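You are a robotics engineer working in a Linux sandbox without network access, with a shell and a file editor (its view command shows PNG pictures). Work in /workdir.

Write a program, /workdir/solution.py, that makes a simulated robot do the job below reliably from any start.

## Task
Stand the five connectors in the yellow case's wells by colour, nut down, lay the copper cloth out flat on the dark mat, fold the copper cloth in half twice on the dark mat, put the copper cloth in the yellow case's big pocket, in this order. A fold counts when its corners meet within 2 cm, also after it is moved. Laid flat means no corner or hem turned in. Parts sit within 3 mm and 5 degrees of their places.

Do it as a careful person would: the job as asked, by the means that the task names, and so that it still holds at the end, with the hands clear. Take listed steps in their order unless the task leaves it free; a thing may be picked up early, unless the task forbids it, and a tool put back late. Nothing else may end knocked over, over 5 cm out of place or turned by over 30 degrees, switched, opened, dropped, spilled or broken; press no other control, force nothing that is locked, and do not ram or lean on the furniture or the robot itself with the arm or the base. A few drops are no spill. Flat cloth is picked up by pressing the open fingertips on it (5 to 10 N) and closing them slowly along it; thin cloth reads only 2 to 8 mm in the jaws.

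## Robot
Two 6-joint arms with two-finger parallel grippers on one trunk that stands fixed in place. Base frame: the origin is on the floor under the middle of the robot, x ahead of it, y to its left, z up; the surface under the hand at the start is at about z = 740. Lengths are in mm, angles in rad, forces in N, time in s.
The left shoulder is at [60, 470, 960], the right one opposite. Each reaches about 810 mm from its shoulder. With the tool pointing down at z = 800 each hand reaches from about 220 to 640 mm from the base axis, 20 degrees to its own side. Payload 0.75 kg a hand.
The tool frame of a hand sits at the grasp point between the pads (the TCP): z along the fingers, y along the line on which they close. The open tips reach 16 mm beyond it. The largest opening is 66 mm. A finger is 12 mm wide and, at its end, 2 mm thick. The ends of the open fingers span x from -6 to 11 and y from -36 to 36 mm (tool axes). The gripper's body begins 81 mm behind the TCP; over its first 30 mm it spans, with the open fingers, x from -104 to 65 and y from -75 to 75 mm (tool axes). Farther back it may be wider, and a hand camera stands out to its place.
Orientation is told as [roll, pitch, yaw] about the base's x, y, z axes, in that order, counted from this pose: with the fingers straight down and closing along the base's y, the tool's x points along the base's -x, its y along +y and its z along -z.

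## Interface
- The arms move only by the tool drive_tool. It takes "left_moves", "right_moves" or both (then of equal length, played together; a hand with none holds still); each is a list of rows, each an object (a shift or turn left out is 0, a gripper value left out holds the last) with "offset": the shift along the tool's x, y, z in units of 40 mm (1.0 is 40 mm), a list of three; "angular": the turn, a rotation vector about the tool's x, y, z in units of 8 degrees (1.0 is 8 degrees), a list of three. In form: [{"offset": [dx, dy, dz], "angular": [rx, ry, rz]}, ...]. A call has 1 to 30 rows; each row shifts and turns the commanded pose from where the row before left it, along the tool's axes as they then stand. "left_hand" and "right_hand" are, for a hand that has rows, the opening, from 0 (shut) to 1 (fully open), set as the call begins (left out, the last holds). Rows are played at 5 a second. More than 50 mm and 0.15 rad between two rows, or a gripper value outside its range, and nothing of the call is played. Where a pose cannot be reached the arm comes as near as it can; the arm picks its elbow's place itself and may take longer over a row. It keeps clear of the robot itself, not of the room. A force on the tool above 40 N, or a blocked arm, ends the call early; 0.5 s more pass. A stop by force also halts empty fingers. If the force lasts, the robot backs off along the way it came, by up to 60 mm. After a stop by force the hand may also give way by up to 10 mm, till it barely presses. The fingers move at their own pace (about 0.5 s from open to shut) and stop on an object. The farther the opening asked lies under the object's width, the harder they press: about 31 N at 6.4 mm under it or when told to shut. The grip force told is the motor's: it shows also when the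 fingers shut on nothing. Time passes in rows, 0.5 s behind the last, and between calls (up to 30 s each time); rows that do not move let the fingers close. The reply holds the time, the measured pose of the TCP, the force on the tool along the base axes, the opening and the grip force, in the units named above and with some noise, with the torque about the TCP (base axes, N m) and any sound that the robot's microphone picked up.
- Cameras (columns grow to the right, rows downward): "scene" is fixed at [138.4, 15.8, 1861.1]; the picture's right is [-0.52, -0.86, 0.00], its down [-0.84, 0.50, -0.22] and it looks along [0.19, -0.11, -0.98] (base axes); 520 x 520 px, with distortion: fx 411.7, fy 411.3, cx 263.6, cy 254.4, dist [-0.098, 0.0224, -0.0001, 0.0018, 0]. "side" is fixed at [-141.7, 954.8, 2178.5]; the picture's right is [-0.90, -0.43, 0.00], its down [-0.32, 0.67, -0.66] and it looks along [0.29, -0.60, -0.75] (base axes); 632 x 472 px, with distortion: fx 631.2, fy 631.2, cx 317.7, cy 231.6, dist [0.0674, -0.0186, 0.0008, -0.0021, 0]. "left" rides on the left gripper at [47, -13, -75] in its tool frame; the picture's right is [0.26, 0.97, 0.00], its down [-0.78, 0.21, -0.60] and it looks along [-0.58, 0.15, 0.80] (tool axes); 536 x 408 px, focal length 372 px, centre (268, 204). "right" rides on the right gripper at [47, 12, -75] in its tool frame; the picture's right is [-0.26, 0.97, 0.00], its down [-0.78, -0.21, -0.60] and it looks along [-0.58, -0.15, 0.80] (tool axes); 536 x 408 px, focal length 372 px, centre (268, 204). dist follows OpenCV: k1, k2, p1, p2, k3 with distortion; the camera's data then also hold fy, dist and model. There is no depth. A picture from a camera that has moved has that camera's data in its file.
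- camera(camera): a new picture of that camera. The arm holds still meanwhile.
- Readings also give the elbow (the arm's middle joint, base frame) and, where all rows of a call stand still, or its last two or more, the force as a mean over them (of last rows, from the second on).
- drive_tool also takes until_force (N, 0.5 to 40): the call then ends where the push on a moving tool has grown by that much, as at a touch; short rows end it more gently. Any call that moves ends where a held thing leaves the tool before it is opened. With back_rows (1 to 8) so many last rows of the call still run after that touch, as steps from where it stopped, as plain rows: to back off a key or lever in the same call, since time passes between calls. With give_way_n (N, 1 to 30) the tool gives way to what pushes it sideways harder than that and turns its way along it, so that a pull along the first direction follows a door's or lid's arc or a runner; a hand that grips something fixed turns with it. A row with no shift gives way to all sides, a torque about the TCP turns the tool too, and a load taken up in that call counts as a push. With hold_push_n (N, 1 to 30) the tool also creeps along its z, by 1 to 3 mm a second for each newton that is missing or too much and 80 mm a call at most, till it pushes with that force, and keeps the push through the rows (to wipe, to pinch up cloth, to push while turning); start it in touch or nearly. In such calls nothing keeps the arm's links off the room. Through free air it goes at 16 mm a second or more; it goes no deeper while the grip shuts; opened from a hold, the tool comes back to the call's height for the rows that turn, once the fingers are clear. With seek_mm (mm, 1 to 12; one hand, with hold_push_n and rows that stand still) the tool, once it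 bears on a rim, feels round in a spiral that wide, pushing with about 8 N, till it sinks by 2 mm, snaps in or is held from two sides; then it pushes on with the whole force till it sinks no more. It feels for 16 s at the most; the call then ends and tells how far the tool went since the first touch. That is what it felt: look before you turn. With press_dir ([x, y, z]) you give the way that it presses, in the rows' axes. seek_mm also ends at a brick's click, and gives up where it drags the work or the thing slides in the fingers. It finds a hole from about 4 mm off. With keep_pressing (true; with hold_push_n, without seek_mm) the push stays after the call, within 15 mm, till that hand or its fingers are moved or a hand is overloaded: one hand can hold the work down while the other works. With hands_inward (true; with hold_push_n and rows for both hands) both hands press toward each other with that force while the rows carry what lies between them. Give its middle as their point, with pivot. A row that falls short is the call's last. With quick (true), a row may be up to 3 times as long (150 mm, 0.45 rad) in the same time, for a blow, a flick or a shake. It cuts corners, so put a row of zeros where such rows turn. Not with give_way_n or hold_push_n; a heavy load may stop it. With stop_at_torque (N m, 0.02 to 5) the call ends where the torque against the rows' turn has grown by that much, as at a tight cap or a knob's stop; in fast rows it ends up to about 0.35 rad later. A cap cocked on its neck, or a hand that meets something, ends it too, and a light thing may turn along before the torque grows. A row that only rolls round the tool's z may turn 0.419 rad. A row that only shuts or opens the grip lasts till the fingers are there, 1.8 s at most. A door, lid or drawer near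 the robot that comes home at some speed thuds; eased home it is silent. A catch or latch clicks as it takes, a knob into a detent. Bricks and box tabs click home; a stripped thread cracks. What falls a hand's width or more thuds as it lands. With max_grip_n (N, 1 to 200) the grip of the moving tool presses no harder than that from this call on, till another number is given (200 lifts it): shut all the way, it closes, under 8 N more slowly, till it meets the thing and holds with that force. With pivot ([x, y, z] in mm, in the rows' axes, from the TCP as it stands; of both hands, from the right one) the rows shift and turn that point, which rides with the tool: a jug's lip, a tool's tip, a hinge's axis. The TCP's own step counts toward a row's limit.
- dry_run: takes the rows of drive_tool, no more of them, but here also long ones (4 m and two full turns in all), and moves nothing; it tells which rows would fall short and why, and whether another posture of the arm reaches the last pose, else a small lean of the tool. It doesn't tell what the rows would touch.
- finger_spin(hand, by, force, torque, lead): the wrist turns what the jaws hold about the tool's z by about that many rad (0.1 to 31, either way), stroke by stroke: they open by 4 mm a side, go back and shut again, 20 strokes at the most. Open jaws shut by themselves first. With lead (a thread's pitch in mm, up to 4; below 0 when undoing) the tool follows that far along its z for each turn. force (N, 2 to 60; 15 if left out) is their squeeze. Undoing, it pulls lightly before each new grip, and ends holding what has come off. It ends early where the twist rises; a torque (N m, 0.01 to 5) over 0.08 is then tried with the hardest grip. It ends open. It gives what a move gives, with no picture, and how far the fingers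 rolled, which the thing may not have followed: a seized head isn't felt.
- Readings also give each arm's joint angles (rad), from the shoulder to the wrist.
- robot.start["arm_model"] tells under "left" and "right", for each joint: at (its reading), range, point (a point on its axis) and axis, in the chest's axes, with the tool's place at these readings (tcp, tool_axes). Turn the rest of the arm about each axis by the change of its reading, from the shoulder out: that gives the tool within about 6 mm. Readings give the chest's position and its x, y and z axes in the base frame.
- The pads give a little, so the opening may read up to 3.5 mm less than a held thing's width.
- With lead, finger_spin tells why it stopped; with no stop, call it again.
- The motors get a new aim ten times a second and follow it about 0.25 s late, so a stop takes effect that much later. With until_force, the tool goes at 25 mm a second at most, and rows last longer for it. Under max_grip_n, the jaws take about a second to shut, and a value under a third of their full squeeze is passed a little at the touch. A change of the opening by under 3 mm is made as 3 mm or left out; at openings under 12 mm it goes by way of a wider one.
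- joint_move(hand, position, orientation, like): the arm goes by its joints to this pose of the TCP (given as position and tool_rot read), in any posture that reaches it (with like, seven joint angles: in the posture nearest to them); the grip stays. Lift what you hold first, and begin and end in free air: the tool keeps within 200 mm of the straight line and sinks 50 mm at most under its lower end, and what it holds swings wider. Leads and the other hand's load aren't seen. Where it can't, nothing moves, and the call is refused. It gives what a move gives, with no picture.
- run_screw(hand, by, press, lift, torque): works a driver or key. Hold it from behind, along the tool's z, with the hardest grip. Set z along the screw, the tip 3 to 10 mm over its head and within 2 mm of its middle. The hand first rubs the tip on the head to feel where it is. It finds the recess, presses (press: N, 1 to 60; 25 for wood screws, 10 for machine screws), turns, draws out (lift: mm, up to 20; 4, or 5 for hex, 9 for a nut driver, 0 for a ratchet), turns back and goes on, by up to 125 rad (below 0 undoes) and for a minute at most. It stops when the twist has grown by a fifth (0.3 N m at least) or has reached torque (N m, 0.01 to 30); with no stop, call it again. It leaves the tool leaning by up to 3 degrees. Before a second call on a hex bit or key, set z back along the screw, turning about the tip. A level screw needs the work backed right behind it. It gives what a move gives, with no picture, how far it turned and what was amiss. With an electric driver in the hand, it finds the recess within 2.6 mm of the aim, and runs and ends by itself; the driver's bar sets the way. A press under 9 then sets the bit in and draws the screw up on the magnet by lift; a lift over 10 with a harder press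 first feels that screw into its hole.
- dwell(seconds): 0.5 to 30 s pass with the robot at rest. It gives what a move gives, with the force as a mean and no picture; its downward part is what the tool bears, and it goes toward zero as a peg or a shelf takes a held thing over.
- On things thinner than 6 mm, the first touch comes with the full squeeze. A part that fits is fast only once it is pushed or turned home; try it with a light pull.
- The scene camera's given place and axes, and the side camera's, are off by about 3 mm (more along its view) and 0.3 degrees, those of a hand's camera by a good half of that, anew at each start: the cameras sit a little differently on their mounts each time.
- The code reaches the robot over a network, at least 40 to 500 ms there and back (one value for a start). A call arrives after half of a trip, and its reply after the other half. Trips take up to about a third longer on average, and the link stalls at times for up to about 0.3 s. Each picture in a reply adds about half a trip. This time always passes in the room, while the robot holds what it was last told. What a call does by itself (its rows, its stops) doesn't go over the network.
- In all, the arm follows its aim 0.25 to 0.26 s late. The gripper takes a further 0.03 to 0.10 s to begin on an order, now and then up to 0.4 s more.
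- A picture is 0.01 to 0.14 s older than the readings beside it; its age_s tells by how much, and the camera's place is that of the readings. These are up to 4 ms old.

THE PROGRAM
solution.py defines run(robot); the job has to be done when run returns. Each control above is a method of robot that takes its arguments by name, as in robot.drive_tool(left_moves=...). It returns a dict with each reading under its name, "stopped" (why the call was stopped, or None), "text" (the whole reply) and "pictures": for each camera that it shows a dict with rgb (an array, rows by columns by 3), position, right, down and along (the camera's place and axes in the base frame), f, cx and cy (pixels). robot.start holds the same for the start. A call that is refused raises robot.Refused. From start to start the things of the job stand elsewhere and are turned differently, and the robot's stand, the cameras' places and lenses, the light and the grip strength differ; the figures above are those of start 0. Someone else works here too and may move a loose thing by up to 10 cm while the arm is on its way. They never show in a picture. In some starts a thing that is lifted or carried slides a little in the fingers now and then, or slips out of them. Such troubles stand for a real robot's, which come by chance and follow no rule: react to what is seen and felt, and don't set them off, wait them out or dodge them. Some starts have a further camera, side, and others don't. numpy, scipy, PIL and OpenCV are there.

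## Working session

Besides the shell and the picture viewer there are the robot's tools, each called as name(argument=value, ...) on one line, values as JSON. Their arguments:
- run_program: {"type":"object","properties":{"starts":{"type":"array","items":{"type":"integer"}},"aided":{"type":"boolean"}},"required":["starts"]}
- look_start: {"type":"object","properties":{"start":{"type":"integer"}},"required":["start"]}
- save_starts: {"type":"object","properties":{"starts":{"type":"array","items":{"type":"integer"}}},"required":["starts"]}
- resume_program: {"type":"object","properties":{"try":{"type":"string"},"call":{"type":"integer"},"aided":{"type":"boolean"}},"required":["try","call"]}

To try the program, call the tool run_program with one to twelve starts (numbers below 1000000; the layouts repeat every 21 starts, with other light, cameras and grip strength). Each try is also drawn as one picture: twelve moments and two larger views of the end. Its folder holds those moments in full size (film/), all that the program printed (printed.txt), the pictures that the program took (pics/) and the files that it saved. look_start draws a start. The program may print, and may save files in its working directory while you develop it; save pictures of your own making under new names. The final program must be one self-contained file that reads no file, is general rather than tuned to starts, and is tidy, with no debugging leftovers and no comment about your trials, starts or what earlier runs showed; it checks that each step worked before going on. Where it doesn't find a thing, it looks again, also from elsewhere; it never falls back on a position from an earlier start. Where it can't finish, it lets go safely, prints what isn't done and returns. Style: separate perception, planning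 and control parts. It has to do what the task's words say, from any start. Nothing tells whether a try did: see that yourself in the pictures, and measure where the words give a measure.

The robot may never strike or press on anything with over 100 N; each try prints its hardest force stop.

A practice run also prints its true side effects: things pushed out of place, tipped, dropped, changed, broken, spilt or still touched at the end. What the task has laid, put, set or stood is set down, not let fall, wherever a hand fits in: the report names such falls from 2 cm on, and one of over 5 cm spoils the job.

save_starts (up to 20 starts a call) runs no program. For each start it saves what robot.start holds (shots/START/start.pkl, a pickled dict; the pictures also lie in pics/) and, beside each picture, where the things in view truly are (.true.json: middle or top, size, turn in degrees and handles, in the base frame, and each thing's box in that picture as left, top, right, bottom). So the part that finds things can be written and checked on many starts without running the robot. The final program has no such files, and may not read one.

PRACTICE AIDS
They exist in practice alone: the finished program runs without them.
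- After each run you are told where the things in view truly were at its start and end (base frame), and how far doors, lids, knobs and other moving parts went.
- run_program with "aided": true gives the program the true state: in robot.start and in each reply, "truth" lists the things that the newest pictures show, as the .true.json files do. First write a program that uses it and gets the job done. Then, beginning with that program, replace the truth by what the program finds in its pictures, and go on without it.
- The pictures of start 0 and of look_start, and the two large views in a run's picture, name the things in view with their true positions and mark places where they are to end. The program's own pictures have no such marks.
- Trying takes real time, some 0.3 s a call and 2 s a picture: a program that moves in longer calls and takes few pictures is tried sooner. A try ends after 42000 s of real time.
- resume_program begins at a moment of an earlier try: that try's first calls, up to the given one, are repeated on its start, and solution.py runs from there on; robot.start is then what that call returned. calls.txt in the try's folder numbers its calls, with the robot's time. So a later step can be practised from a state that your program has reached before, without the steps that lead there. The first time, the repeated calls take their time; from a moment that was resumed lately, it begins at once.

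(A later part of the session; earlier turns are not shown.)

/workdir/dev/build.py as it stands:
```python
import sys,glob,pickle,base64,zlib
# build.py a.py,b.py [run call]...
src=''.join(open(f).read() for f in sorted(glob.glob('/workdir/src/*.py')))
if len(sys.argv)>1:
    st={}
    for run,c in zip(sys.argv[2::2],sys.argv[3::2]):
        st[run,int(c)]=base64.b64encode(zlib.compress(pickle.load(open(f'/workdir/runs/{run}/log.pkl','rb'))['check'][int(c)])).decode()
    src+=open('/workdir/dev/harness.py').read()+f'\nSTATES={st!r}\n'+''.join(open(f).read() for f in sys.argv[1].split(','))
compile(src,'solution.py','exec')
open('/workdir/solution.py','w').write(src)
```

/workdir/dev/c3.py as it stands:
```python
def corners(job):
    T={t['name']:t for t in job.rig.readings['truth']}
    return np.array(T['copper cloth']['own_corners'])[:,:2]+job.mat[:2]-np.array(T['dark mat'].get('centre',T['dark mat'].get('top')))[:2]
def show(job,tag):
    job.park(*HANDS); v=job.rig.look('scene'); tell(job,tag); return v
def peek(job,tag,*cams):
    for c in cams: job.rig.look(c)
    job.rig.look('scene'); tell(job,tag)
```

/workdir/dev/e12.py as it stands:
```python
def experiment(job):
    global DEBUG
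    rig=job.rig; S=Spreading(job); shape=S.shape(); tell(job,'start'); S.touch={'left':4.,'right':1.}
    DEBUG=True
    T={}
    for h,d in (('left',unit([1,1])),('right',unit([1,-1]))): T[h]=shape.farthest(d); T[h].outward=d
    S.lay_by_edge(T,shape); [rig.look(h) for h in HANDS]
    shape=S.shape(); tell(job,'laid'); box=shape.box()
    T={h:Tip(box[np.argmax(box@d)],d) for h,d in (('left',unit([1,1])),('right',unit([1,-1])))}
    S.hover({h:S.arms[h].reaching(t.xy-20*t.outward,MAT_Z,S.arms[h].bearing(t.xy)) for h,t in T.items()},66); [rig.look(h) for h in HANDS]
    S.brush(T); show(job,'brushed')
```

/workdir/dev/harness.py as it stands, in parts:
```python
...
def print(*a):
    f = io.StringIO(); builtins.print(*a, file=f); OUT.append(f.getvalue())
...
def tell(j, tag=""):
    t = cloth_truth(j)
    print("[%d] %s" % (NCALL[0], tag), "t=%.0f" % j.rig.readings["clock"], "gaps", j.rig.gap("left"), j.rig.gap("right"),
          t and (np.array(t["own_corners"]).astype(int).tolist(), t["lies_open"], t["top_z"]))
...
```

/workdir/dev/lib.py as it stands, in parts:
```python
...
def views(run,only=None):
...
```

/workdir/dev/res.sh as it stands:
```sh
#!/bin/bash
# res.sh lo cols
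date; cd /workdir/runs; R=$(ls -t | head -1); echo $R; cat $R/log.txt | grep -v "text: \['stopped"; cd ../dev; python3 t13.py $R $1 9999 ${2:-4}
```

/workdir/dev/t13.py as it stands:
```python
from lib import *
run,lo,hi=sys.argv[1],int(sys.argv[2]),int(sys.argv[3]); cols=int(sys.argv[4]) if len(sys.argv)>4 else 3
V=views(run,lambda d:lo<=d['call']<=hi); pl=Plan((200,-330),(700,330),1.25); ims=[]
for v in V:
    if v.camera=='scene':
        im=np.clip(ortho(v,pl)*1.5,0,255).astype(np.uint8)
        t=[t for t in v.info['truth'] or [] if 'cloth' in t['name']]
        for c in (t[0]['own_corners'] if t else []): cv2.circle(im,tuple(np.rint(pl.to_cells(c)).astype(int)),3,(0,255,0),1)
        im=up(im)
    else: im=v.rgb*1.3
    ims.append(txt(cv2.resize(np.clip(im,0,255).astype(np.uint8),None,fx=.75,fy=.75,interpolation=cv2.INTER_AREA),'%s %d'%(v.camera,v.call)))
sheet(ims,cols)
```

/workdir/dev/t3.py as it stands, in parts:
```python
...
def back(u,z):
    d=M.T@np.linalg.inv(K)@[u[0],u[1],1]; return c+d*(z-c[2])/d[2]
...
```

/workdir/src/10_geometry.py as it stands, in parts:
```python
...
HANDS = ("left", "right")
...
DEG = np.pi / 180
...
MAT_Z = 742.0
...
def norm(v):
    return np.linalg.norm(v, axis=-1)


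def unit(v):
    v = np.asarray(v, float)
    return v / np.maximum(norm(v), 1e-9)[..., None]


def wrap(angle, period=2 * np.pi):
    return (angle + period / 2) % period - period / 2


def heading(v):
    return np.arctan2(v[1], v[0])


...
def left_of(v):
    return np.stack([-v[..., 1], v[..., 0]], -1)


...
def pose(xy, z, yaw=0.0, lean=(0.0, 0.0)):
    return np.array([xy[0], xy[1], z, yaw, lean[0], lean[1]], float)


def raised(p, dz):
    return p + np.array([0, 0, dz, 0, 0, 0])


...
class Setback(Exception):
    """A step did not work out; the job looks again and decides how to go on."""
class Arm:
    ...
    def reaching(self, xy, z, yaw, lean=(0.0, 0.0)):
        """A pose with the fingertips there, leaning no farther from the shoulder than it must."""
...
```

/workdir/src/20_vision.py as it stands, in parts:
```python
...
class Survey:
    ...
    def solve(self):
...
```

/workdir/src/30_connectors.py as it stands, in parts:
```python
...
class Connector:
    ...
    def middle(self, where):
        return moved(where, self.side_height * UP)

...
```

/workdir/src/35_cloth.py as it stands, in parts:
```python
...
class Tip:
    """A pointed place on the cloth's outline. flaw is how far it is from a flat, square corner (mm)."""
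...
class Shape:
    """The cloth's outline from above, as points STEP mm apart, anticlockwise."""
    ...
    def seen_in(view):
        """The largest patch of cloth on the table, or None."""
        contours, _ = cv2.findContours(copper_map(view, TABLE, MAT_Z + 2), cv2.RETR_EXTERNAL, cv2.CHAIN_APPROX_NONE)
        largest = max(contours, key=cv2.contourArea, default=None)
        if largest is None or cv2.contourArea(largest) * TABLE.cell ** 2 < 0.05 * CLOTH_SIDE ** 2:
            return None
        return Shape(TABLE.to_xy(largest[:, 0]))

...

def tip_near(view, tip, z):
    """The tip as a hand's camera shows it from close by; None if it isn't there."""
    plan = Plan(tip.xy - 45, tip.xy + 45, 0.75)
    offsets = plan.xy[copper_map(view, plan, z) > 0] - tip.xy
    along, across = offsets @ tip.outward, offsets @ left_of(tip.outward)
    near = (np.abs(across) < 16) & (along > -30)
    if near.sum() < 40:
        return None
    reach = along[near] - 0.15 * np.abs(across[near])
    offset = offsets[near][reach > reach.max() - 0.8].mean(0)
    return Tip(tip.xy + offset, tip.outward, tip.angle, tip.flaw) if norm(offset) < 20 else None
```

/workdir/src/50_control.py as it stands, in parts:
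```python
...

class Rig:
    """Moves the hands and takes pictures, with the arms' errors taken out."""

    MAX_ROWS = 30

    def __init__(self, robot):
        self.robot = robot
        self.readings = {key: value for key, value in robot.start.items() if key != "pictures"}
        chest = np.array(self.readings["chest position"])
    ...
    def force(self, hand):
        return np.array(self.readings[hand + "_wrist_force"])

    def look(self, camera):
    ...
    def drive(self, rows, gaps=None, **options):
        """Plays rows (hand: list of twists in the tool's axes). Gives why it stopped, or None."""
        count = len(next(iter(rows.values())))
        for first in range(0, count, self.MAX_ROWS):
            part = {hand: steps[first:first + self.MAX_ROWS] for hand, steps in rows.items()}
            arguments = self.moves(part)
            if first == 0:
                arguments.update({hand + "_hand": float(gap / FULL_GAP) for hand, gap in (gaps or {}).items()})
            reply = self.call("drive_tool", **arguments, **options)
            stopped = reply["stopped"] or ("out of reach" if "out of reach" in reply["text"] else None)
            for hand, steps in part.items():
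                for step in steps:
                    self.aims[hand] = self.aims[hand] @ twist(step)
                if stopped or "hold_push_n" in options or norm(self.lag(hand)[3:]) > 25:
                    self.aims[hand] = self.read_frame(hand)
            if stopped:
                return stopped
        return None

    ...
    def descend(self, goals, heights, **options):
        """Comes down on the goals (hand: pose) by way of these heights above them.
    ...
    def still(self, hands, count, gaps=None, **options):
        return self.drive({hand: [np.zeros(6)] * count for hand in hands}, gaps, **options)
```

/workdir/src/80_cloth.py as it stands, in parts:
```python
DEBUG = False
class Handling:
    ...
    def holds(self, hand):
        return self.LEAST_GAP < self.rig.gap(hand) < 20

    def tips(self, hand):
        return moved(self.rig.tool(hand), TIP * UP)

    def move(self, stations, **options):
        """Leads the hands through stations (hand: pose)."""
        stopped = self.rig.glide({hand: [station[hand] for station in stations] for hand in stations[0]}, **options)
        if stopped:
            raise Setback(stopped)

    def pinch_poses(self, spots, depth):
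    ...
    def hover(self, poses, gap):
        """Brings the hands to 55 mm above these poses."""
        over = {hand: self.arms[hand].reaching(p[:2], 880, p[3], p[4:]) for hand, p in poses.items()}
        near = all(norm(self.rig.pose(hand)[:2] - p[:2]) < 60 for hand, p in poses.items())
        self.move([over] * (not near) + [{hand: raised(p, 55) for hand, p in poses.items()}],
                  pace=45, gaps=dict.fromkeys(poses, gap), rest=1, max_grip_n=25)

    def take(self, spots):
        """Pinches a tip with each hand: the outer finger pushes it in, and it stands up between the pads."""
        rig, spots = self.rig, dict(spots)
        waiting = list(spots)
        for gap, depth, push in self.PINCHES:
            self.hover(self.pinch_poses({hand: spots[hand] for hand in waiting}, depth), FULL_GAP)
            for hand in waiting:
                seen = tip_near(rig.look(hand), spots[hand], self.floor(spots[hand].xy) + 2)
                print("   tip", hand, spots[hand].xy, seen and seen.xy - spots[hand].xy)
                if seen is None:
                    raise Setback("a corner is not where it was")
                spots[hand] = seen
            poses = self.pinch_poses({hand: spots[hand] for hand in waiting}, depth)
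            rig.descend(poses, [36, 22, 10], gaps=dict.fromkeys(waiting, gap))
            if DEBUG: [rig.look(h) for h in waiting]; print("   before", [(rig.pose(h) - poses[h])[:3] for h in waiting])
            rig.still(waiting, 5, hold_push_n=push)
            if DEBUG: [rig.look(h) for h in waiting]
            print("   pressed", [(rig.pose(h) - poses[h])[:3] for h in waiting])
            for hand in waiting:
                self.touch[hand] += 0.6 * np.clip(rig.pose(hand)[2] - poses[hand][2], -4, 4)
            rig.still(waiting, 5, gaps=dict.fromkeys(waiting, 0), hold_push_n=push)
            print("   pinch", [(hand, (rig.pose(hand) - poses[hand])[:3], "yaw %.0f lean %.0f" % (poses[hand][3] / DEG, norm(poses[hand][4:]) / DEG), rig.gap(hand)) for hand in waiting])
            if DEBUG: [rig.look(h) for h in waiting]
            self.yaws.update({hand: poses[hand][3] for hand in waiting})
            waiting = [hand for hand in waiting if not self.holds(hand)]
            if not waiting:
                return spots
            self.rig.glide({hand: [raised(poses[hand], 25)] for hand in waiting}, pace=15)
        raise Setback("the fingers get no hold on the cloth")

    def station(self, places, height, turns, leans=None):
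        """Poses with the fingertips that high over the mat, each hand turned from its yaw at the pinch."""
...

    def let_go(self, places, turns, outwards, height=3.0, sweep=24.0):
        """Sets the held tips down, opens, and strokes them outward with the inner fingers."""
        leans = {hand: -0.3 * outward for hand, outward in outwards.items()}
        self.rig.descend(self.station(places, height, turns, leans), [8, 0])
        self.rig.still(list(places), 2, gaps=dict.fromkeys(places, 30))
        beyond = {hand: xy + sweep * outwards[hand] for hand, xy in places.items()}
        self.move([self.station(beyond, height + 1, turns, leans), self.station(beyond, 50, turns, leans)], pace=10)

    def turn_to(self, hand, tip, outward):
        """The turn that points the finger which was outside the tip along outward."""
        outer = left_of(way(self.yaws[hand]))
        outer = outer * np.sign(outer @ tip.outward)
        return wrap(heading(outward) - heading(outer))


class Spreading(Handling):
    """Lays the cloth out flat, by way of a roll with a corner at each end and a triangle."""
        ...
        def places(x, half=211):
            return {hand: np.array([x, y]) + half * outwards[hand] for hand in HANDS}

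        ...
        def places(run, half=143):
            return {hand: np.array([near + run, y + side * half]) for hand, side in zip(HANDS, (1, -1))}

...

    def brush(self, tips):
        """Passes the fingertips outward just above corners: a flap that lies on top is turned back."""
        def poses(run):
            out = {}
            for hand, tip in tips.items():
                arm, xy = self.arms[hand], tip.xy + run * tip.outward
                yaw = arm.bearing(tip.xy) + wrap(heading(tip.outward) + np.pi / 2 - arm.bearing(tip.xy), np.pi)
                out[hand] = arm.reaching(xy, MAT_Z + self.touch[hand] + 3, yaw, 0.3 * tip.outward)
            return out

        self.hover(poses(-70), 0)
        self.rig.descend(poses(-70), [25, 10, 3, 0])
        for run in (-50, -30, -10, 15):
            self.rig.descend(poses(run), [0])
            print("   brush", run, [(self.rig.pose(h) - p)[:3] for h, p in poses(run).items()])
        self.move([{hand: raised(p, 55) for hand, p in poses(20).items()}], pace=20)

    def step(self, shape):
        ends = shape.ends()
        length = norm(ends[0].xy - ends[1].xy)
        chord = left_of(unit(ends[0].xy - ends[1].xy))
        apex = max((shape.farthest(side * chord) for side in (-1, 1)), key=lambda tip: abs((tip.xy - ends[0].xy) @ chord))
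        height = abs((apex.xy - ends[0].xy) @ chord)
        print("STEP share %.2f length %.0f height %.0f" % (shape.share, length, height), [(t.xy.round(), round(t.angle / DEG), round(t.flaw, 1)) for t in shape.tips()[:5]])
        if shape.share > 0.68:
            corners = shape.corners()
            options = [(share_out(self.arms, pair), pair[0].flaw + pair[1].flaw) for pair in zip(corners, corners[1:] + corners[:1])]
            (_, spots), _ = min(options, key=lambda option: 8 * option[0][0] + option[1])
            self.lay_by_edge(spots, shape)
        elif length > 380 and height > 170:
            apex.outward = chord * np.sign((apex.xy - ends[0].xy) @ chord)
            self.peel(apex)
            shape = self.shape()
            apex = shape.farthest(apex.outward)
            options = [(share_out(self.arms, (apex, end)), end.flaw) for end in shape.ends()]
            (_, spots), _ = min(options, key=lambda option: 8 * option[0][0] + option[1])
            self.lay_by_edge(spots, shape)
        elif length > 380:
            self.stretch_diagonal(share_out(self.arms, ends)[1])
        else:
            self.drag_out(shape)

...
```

```bash
cd /workdir/dev; ./res.sh 0 5
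```

```text
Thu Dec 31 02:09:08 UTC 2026
028_start10
resumed ('024_start10', 148) 314.1 314.2
[149] start t=314 gaps 30.0 29.8 ([[559, 156, 750], [560, -144, 743], [267, -196, 751], [276, 78, 747]], 0.93, 756.0)
   tip left [560.93 161.69] [ 0.15 -5.1 ]
   tip right [ 565.98 -156.76] [-2.38  3.38]
   before [array([ 2.28, -1.08, 12.82]), array([ 1.28,  0.51, 12.73])]
   pressed [array([ 1.15, -1.11, -0.04]), array([ 1.07,  0.81, -0.79])]
   pinch [('left', array([ -3.6 , -10.21,   0.32]), 'yaw -45 lean 2', 1.7), ('right', array([-2.75,  7.77, -0.5 ]), 'yaw 45 lean 2', 2.1)]
   hung True
  [172] text: ["left hand out of reach, approached as far as the arm can: row 3 (row 3: the arm would meet the robot's body; short by 9.0 mm and 0.0 rad)", "right hand out of reach, approached as far as the arm can: row 3 (row 3: the arm would meet the robot's body; short by 4.0 mm and 0.0 rad)"]
Traceback (most recent call last):
  File "solution.py", line 1663, in run
    experiment(job)
  File "solution.py", line 1686, in experiment
    S.lay_by_edge(T,shape); [rig.look(h) for h in HANDS]
  File "solution.py", line 1560, in lay_by_edge
    self.let_go(places(0), turns, outwards)
  File "solution.py", line 1483, in let_go
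    self.move([self.station(beyond, height + 1, turns, leans), self.station(beyond, 50, turns, leans)], pace=10)
  File "solution.py", line 1419, in move
    raise Setback(stopped)
<run_path>.Setback: out of reach
```

View /workdir/pics/a.png

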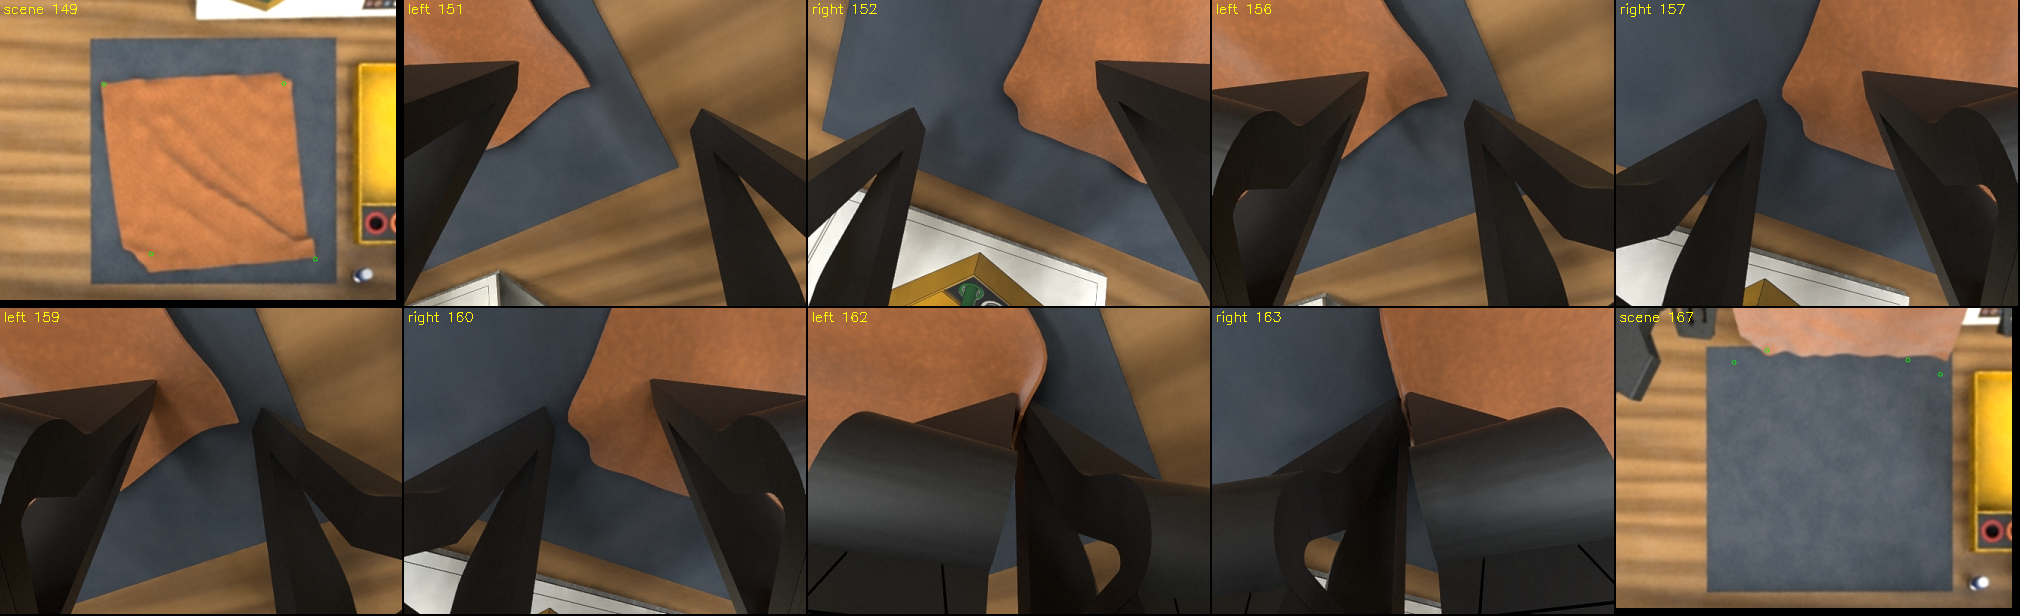

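View /workdir/runs/028_start10/film.png

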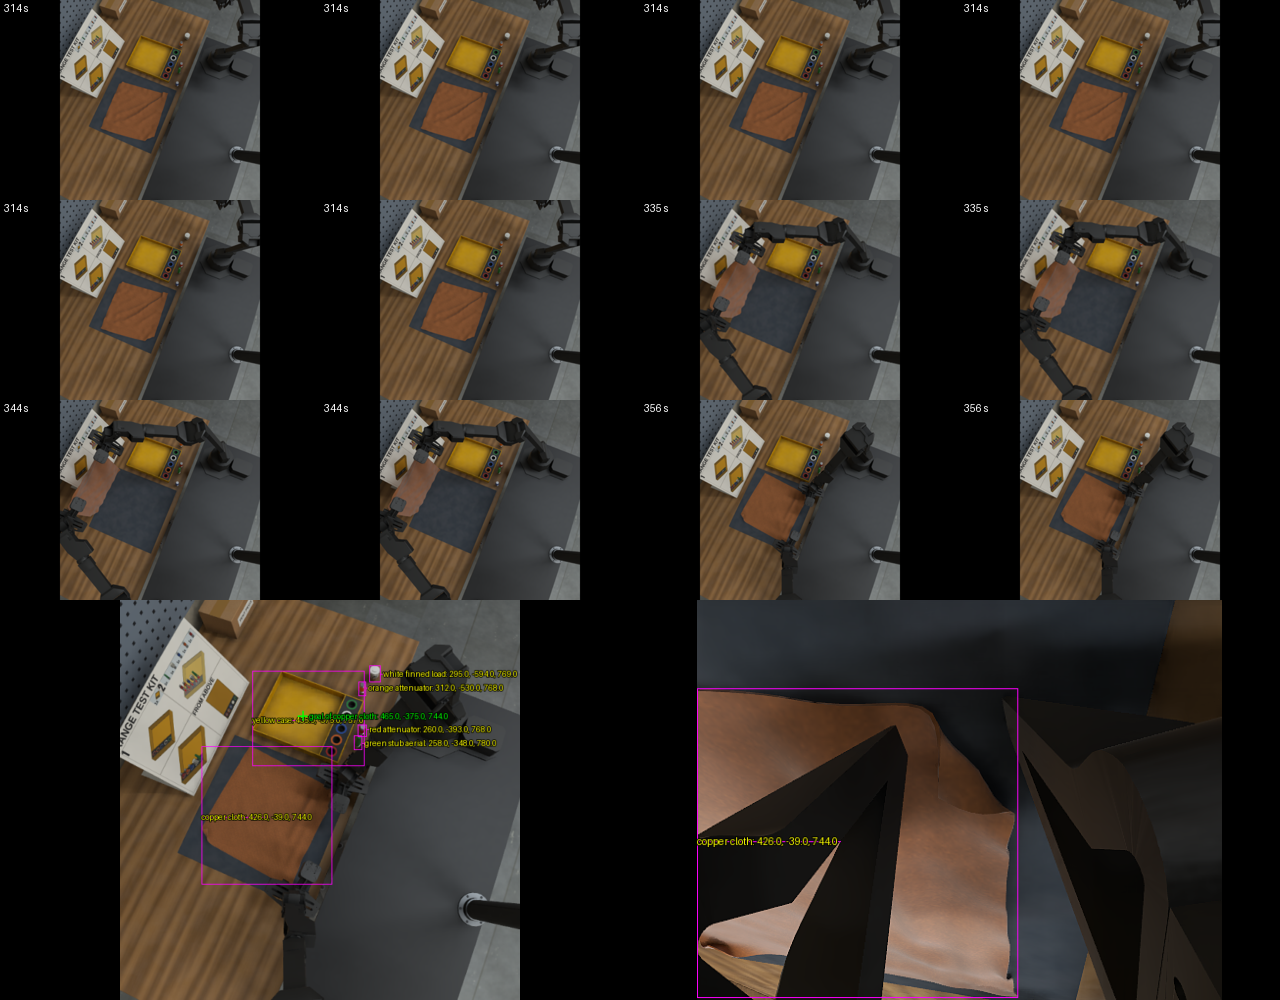

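```bash
cd /workdir; python3 - <<'E'
s=open('src/80_cloth.py').read()
s=s.replace('''        if stopped:
            raise Setback(stopped)
''','''        if stopped and stopped != OUT_OF_REACH:
            raise Setback(stopped)
''')
s=s.replace('''        self.move([self.station(beyond, height + 1, turns, leans), self.station(beyond, 50, turns, leans)], pace=10)
''','''        self.move([self.station(beyond, height + 1, turns)], pace=10)
        self.move([self.station(beyond, 50, turns)], pace=15)
''')
s=s.replace("sweep=24.0","sweep=30.0")
open('src/80_cloth.py','w').write(s)
s=open('src/50_control.py').read()
s=s.replace('("out of reach" if "out of reach" in reply["text"] else None)','(OUT_OF_REACH if OUT_OF_REACH in reply["text"] else None)')
s=s.replace("class Rig:",'OUT_OF_REACH = "out of reach"\n\n\nclass Rig:')
open('src/50_control.py','w').write(s)
E
cd dev; sed -i 's/    DEBUG=True/    DEBUG=False/' e12.py; python3 build.py c3.py,e12.py 024_start10 148
```

```text
(no output)
```

resume_program(try="024_start10", call=148, aided=true)

```text
start 10: the program ran to its end; ended at 386 s after 38 calls; force stops 0; side effects: none; picture: runs/029_start10/film.png
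truly, at the start (base frame, mm): red attenuator middle [260.0, -393.0, 768.0], turned -94.0 degrees; orange attenuator middle [312.0, -530.0, 768.0], turned 177.0 degrees; blue attenuator middle [239.0, -267.0, 768.0], turned -89.0 degrees; white finned load middle [295.0, -594.0, 769.0], turned 68.0 degrees; green stub aerial middle [258.0, -348.0, 780.0], turned -85.0 degrees; copper cloth middle [457.0, 287.0, 759.0], its own corners [[514.0, 366.0, 754.0], [463.0, 298.0, 741.0], [391.0, 175.0, 743.0], [511.0, 325.0, 747.0]], 21% lying open; dark mat top [430.0, -30.0, 742.0], turned -90.0 degrees; yellow case's big pocket top [465.0, -375.0, 744.0], turned -90.0 degrees; yellow case middle [435.0, -375.0, 757.0], turned -90.0 degrees
truly, at the end (base frame, mm): red attenuator middle [260.0, -393.0, 768.0], turned -94.0 degrees; orange attenuator middle [312.0, -530.0, 768.0], turned 177.0 degrees; blue attenuator middle [239.0, -267.0, 768.0], turned -89.0 degrees; white finned load middle [295.0, -594.0, 769.0], turned 68.0 degrees; green stub aerial middle [258.0, -348.0, 780.0], turned -85.0 degrees; copper cloth middle [445.0, -20.0, 743.0], its own corners [[294.0, 148.0, 743.0], [292.0, -159.0, 756.0], [596.0, -192.0, 743.0], [611.0, 117.0, 763.0]], 100% lying open; dark mat top [430.0, -30.0, 742.0], turned -90.0 degrees; yellow case's big pocket top [465.0, -375.0, 744.0], turned -90.0 degrees
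```

```bash
cd /workdir/dev; ./res.sh 153 4
```

```text
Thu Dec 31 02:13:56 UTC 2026
029_start10
resumed ('024_start10', 148) 314.1 314.2
[149] start t=314 gaps 30.0 29.8 ([[559, 156, 750], [560, -144, 743], [267, -196, 751], [276, 78, 747]], 0.93, 756.0)
   tip left [560.93 161.69] [ 0.15 -5.1 ]
   tip right [ 565.98 -156.76] [-2.38  3.38]
   pressed [array([ 2.35, -1.36, -0.06]), array([ 0.98,  0.28, -0.77])]
   pinch [('left', array([-2.8 , -9.99,  0.42]), 'yaw -45 lean 2', 1.7), ('right', array([-4.05,  8.38, -0.4 ]), 'yaw 45 lean 2', 2.1)]
   hung True
[171] laid t=361 gaps 29.8 29.8 ([[278, 136, 743], [275, -168, 756], [574, -213, 743], [579, 78, 755]], 0.97, 756.0)
   brush -50 [array([ 0.32, -1.18,  0.82]), array([-2.52, -0.78, -1.5 ])]
   brush -30 [array([-3.5, -4.4,  0.8]), array([0.27, 0.62, 0.86])]
   brush -10 [array([-1.75, -8.17,  0.65]), array([-0.42,  0.2 ,  1.42])]
   brush 15 [array([ 0.09, -1.05,  1.04]), array([-0.05,  0.54, -0.4 ])]
[186] brushed t=386 gaps 0.0 0.0 ([[294, 148, 743], [292, -159, 756], [596, -192, 743], [611, 117, 763]], 1.0, 763.0)
```

View /workdir/pics/a.png

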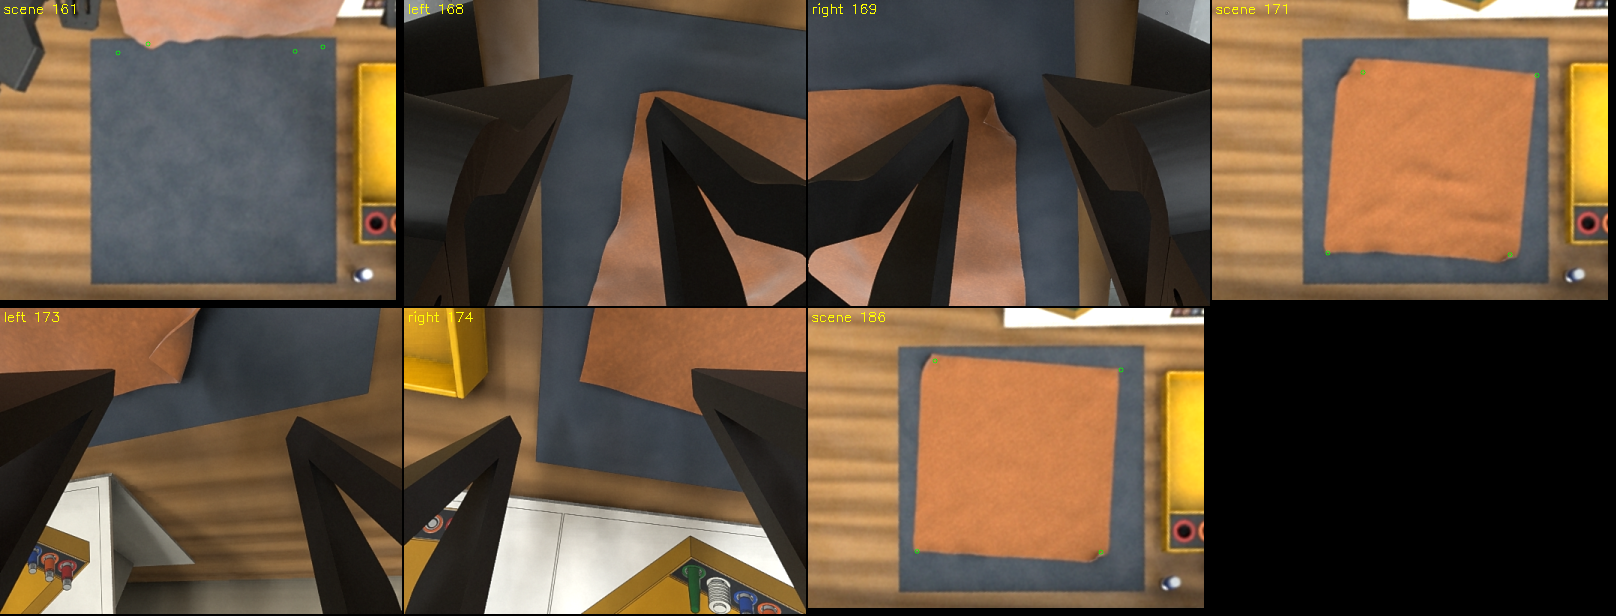

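```bash
cd /workdir; python3 - <<'E'
s=open('src/35_cloth.py').read()
s=s.replace('''

def tip_near(''','''
    def frame(self):
        """Where the outer lines of its four sides meet, anticlockwise from the near right."""
        box = self.box()
        normals, offsets = [], []
        for a, b in zip(np.roll(box, 1, 0), box):
            along = unit(b - a)
            run, depth = (self.points - a) @ along, (self.points - a) @ left_of(along)
            near = (depth < 45) & (np.abs(run / norm(b - a) - 0.5) < 0.38)
            run, depth, line = run[near], depth[near], np.zeros(2)
            for slack in (20, 10, 5, 3, 3) * int(near.sum() > 10):
                miss = depth - np.polyval(line, run)
                line = np.polyfit(run, depth, 1, w=1 / np.hypot(1, np.maximum(miss, -0.3 * miss) * 2 / slack))
            normals.append(left_of(along) - line[0] * along)
            offsets.append(normals[-1] @ a + line[1])
        return np.array([np.linalg.solve([normals[k], normals[k - 3]], [offsets[k], offsets[k - 3]]) for k in range(4)])

    def beyond(self, xy):
        """How far a point lies outside the outline (below 0: inside)."""
        return -cv2.pointPolygonTest(self.points.astype(np.float32), (float(xy[0]), float(xy[1])), True)

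    def dents(self, least):
        """Places where the outline falls short of its frame by more than that, the deepest first."""
        corners = self.frame()
        border = np.vstack([np.linspace(a, b, 40, endpoint=False) for a, b in zip(corners, np.roll(corners, -1, 0))])
        depths = np.array([self.beyond(xy) for xy in border])
        dents = []
        for k in np.argsort(-depths):
            if depths[k] > least and all(norm(border[k] - dent.xy) > 65 for dent in dents):
                inner = self.points[norm(self.points - border[k]) < depths[k] + 2].mean(0)
                dents.append(Tip(inner, border[k] - inner, flaw=depths[k]))
        return dents


def corner_tips(corners):
    """The tips of a four-sided frame."""
    return [Tip(corners[k], unit(corners[k] - corners[k - 1]) + unit(corners[k] - corners[k - 3])) for k in range(4)]


def side_lengths(corners):
    return norm(np.roll(corners, -1, 0) - corners)


def tip_near(''')
open('src/35_cloth.py','w').write(s)

s=open('src/80_cloth.py').read()
a=s.index("    def let_go("); b=s.index("    def turn_to(")
s=s[:a]+'''    def let_go(self, places, turns, outwards, height=3.0, sweep=45.0):
        """Sets the held tips down, opens, and strokes them outward with the inner fingers."""
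        leans = {hand: -0.3 * outward for hand, outward in outwards.items()}
        self.rig.descend(self.station(places, height, turns, leans), [8, 0])
        beyond = {hand: xy + sweep * outwards[hand] for hand, xy in places.items()}
        self.move([self.station(beyond, height + 1, turns)], pace=9, gaps=dict.fromkeys(places, 36))
        self.move([self.station(beyond, 55, turns)], pace=15)

    def across(self, hand, xy, direction):
        """The yaw at which the fingers close along that direction."""
        bearing = self.arms[hand].bearing(xy)
        return bearing + wrap(heading(direction) + np.pi / 2 - bearing, np.pi)

'''+s[b:]
a=s.index("    def brush("); b=s.index("    def step(self")
s=s[:a]+'''    def brush(self, dent, shape):
        """One hand holds the cloth down; the other passes outward just above it and turns a flap back."""
        hand, other = HANDS if dent.xy[1] > shape.middle[1] else HANDS[::-1]
        yaw = self.across(hand, dent.xy, dent.outward)

        def over(run):
            return self.arms[hand].reaching(dent.xy + run * dent.outward, MAT_Z + self.touch[hand] + 2, yaw, 0.3 * dent.outward)

        spot = shape.middle - 70 * unit(dent.xy - shape.middle) + (0, -25 if hand == "left" else 25)
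        pin = self.arms[other].reaching(spot, MAT_Z + self.touch[other], self.arms[other].bearing(spot))
        runs = np.arange(-dent.flaw - 35, dent.flaw + 25, 18)
        self.hover({hand: over(runs[0]), other: pin}, 0)
        self.rig.descend({hand: over(runs[0]), other: pin}, [25, 12])
        self.rig.still([other], 4, hold_push_n=4, keep_pressing=True)
        self.rig.descend({hand: over(runs[0])}, [4, 0])
        for run in runs[1:]:
            self.rig.descend({hand: over(run)}, [0])
            print("   brush", round(run), (self.rig.pose(hand) - over(run))[:3], self.rig.force(hand))
        self.move([{hand: raised(over(runs[-1]), 55), other: raised(pin, 55)}], pace=15)

'''+s[b:]
s+='''

class Folding(Handling):
    """Folds the flat cloth twice and puts it into the pocket."""

    def carry_over(self, spots, targets, turns):
        """Lays the pinched tips on the targets. The way is a low roof, so the part that lies still stays."""
        starts = {hand: self.tips(hand)[:2] for hand in spots}
        ends = {hand: tip.xy - self.blade * tip.outward for hand, tip in targets.items()}
        span = np.mean([norm(ends[hand] - starts[hand]) for hand in spots])

        def station(share, rise):
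            return self.station({hand: starts[hand] + share * (ends[hand] - starts[hand]) for hand in spots},
                                rise * span + 4, {hand: turns[hand] * min(1.0, 1.2 * share) for hand in spots})

        self.move([station(0.03, 0.05), station(0.25, 0.27), station(0.5, 0.45), station(0.75, 0.3), station(0.95, 0.09)], pace=16)
        if DEBUG: [self.rig.look(h) for h in spots]; self.rig.look("scene"); tell(self.job, "over")
        self.let_go(ends, turns, {hand: tip.outward for hand, tip in targets.items()}, height=6.0)

    def fold_once(self, shape):
        near_right, far_right, far_left, near_left = corner_tips(shape.frame())
        spots = self.take({"left": far_left, "right": far_right})
        self.carry_over(spots, {"left": near_left, "right": near_right}, {"left": -0.9, "right": 0.9})

    def fold_again(self, shape, inset=60):
        near_right, far_right, far_left, near_left = shape.frame()
        spot, target = (Tip(near + inset * unit(far - near), side * left_of(far - near))
                        for near, far, side in ((near_right, far_right, -1), (near_left, far_left, 1)))
        self.take({"right": spot}, 1)
        self.carry_over({"right": spot}, {"right": target}, {"right": wrap(heading(-target.outward) - heading(spot.outward))})
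'''
s=s.replace("def take(self, spots):","def take(self, spots, first=0):").replace("in self.PINCHES:","in self.PINCHES[first:]:")
s=s.replace("            waiting = [hand for hand in waiting if not self.holds(hand)]","            self.blade = depth + gap / 2\n            waiting = [hand for hand in waiting if not self.holds(hand)]")
open('src/80_cloth.py','w').write(s)
E
cd dev; cat > t17.py <<'E'
from lib import *
for a in sys.argv[1:]:
    r,c=a.split(':'); v=views(r,lambda d:d['camera']=='scene' and (c=='e' or d['call']==int(c)))[-1]; S=Shape.seen_in(v); F=S.frame()
    print(a,'%.3f'%S.share,F.round().tolist(),side_lengths(F).round(),[(d.xy.round().tolist(),round(heading(d.outward)/DEG),round(d.flaw,1)) for d in S.dents(3)])
E
python3 t17.py 029_start10:{171,186} 024_start{1,2,5,6,9,10}:e
cat > e12.py <<'E'
def report(S,tag):
    shape=S.shape(); tell(S.job,tag); F=shape.frame()
    print('   share %.3f'%shape.share,F.round().tolist(),side_lengths(F).round(),[(d.xy.round().tolist(),round(heading(d.outward)/DEG),round(d.flaw,1)) for d in shape.dents(4)]); return shape
def experiment(job):
    global DEBUG
    rig=job.rig; S=Spreading(job); S.touch={'left':4.,'right':.5}; shape=report(S,'start')
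    for k in range(3):
        D=shape.dents(7)
        if not D: break
        S.brush(D[0],shape); shape=report(S,'brushed')
    F=Folding(job); F.touch=S.touch; DEBUG=False
    F.fold_once(shape); [rig.look(h) for h in HANDS]; shape=report(S,'fold1')
    F.fold_again(shape); rig.look('right'); shape=report(S,'fold2')
E
python3 build.py c3.py,e12.py 029_start10 186
```

```text
029_start10:171 1.013 [[262.0, -181.0], [577.0, -211.0], [607.0, 117.0], [284.0, 144.0]] [317. 329. 324. 325.] [([592.0, 95.0], 56, np.float64(25.6)), ([272.0, -176.0], -154, np.float64(10.4)), ([573.0, -208.0], -40, np.float64(4.5))]
029_start10:186 1.035 [[274.0, -169.0], [597.0, -190.0], [623.0, 139.0], [294.0, 153.0]] [323. 331. 329. 323.] [([289.0, -164.0], -161, np.float64(14.9)), ([614.0, 129.0], 52, np.float64(13.5)), ([297.0, 150.0], 140, np.float64(3.9)), ([595.0, -186.0], -66, np.float64(3.7))]
024_start1:e 0.919 [[264.0, -157.0], [561.0, -135.0], [555.0, 179.0], [247.0, 164.0]] [298. 315. 308. 321.] [([278.0, 149.0], 154, np.float64(34.1)), ([558.0, -131.0], -54, np.float64(5.5)), ([540.0, 173.0], 98, np.float64(5.4)), ([552.0, 100.0], 5, np.float64(5.0)), ([555.0, 14.0], 2, np.float64(3.2))]
024_start2:e 0.905 [[263.0, -182.0], [572.0, -122.0], [566.0, 169.0], [247.0, 134.0]] [314. 291. 321. 317.] [([264.0, 118.0], 136, np.float64(23.0)), ([366.0, -146.0], -71, np.float64(17.5)), ([556.0, 95.0], -28, np.float64(15.1)), ([559.0, 158.0], 56, np.float64(12.4)), ([560.0, 29.0], 7, np.float64(8.5)), ([270.0, -179.0], -155, np.float64(7.3)), ([432.0, -143.0], -82, np.float64(6.8))]
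024_start5:e 0.944 [[268.0, -195.0], [581.0, -139.0], [551.0, 162.0], [243.0, 125.0]] [319. 302. 311. 321.] [([254.0, 110.0], 127, np.float64(18.4)), ([567.0, -135.0], -13, np.float64(14.6)), ([273.0, -192.0], -144, np.float64(5.8)), ([464.0, -156.0], -92, np.float64(3.9)), ([393.0, -170.0], -83, np.float64(3.0))]
024_start6:e 0.915 [[259.0, -171.0], [570.0, -107.0], [545.0, 197.0], [254.0, 153.0]] [318. 305. 294. 324.] [([277.0, 137.0], 144, np.float64(27.7)), ([266.0, -166.0], -146, np.float64(7.9)), ([451.0, 176.0], 91, np.float64(6.9)), ([541.0, 195.0], 24, np.float64(5.0)), ([413.0, -136.0], -61, np.float64(3.6))]
024_start9:e 0.963 [[267.0, -188.0], [566.0, -184.0], [569.0, 127.0], [242.0, 138.0]] [300. 311. 328. 327.] [([266.0, 125.0], 153, np.float64(27.5)), ([564.0, 120.0], 53, np.float64(8.6)), ([493.0, -179.0], -105, np.float64(6.6)), ([273.0, -186.0], -157, np.float64(6.4))]
024_start10:e 0.963 [[268.0, -187.0], [578.0, -154.0], [564.0, 167.0], [241.0, 120.0]] [312. 321. 326. 308.] [([263.0, 97.0], 133, np.float64(31.8)), ([568.0, -148.0], -31, np.float64(11.9)), ([559.0, 159.0], 60, np.float64(9.2)), ([270.0, -179.0], 173, np.float64(3.1))]
```

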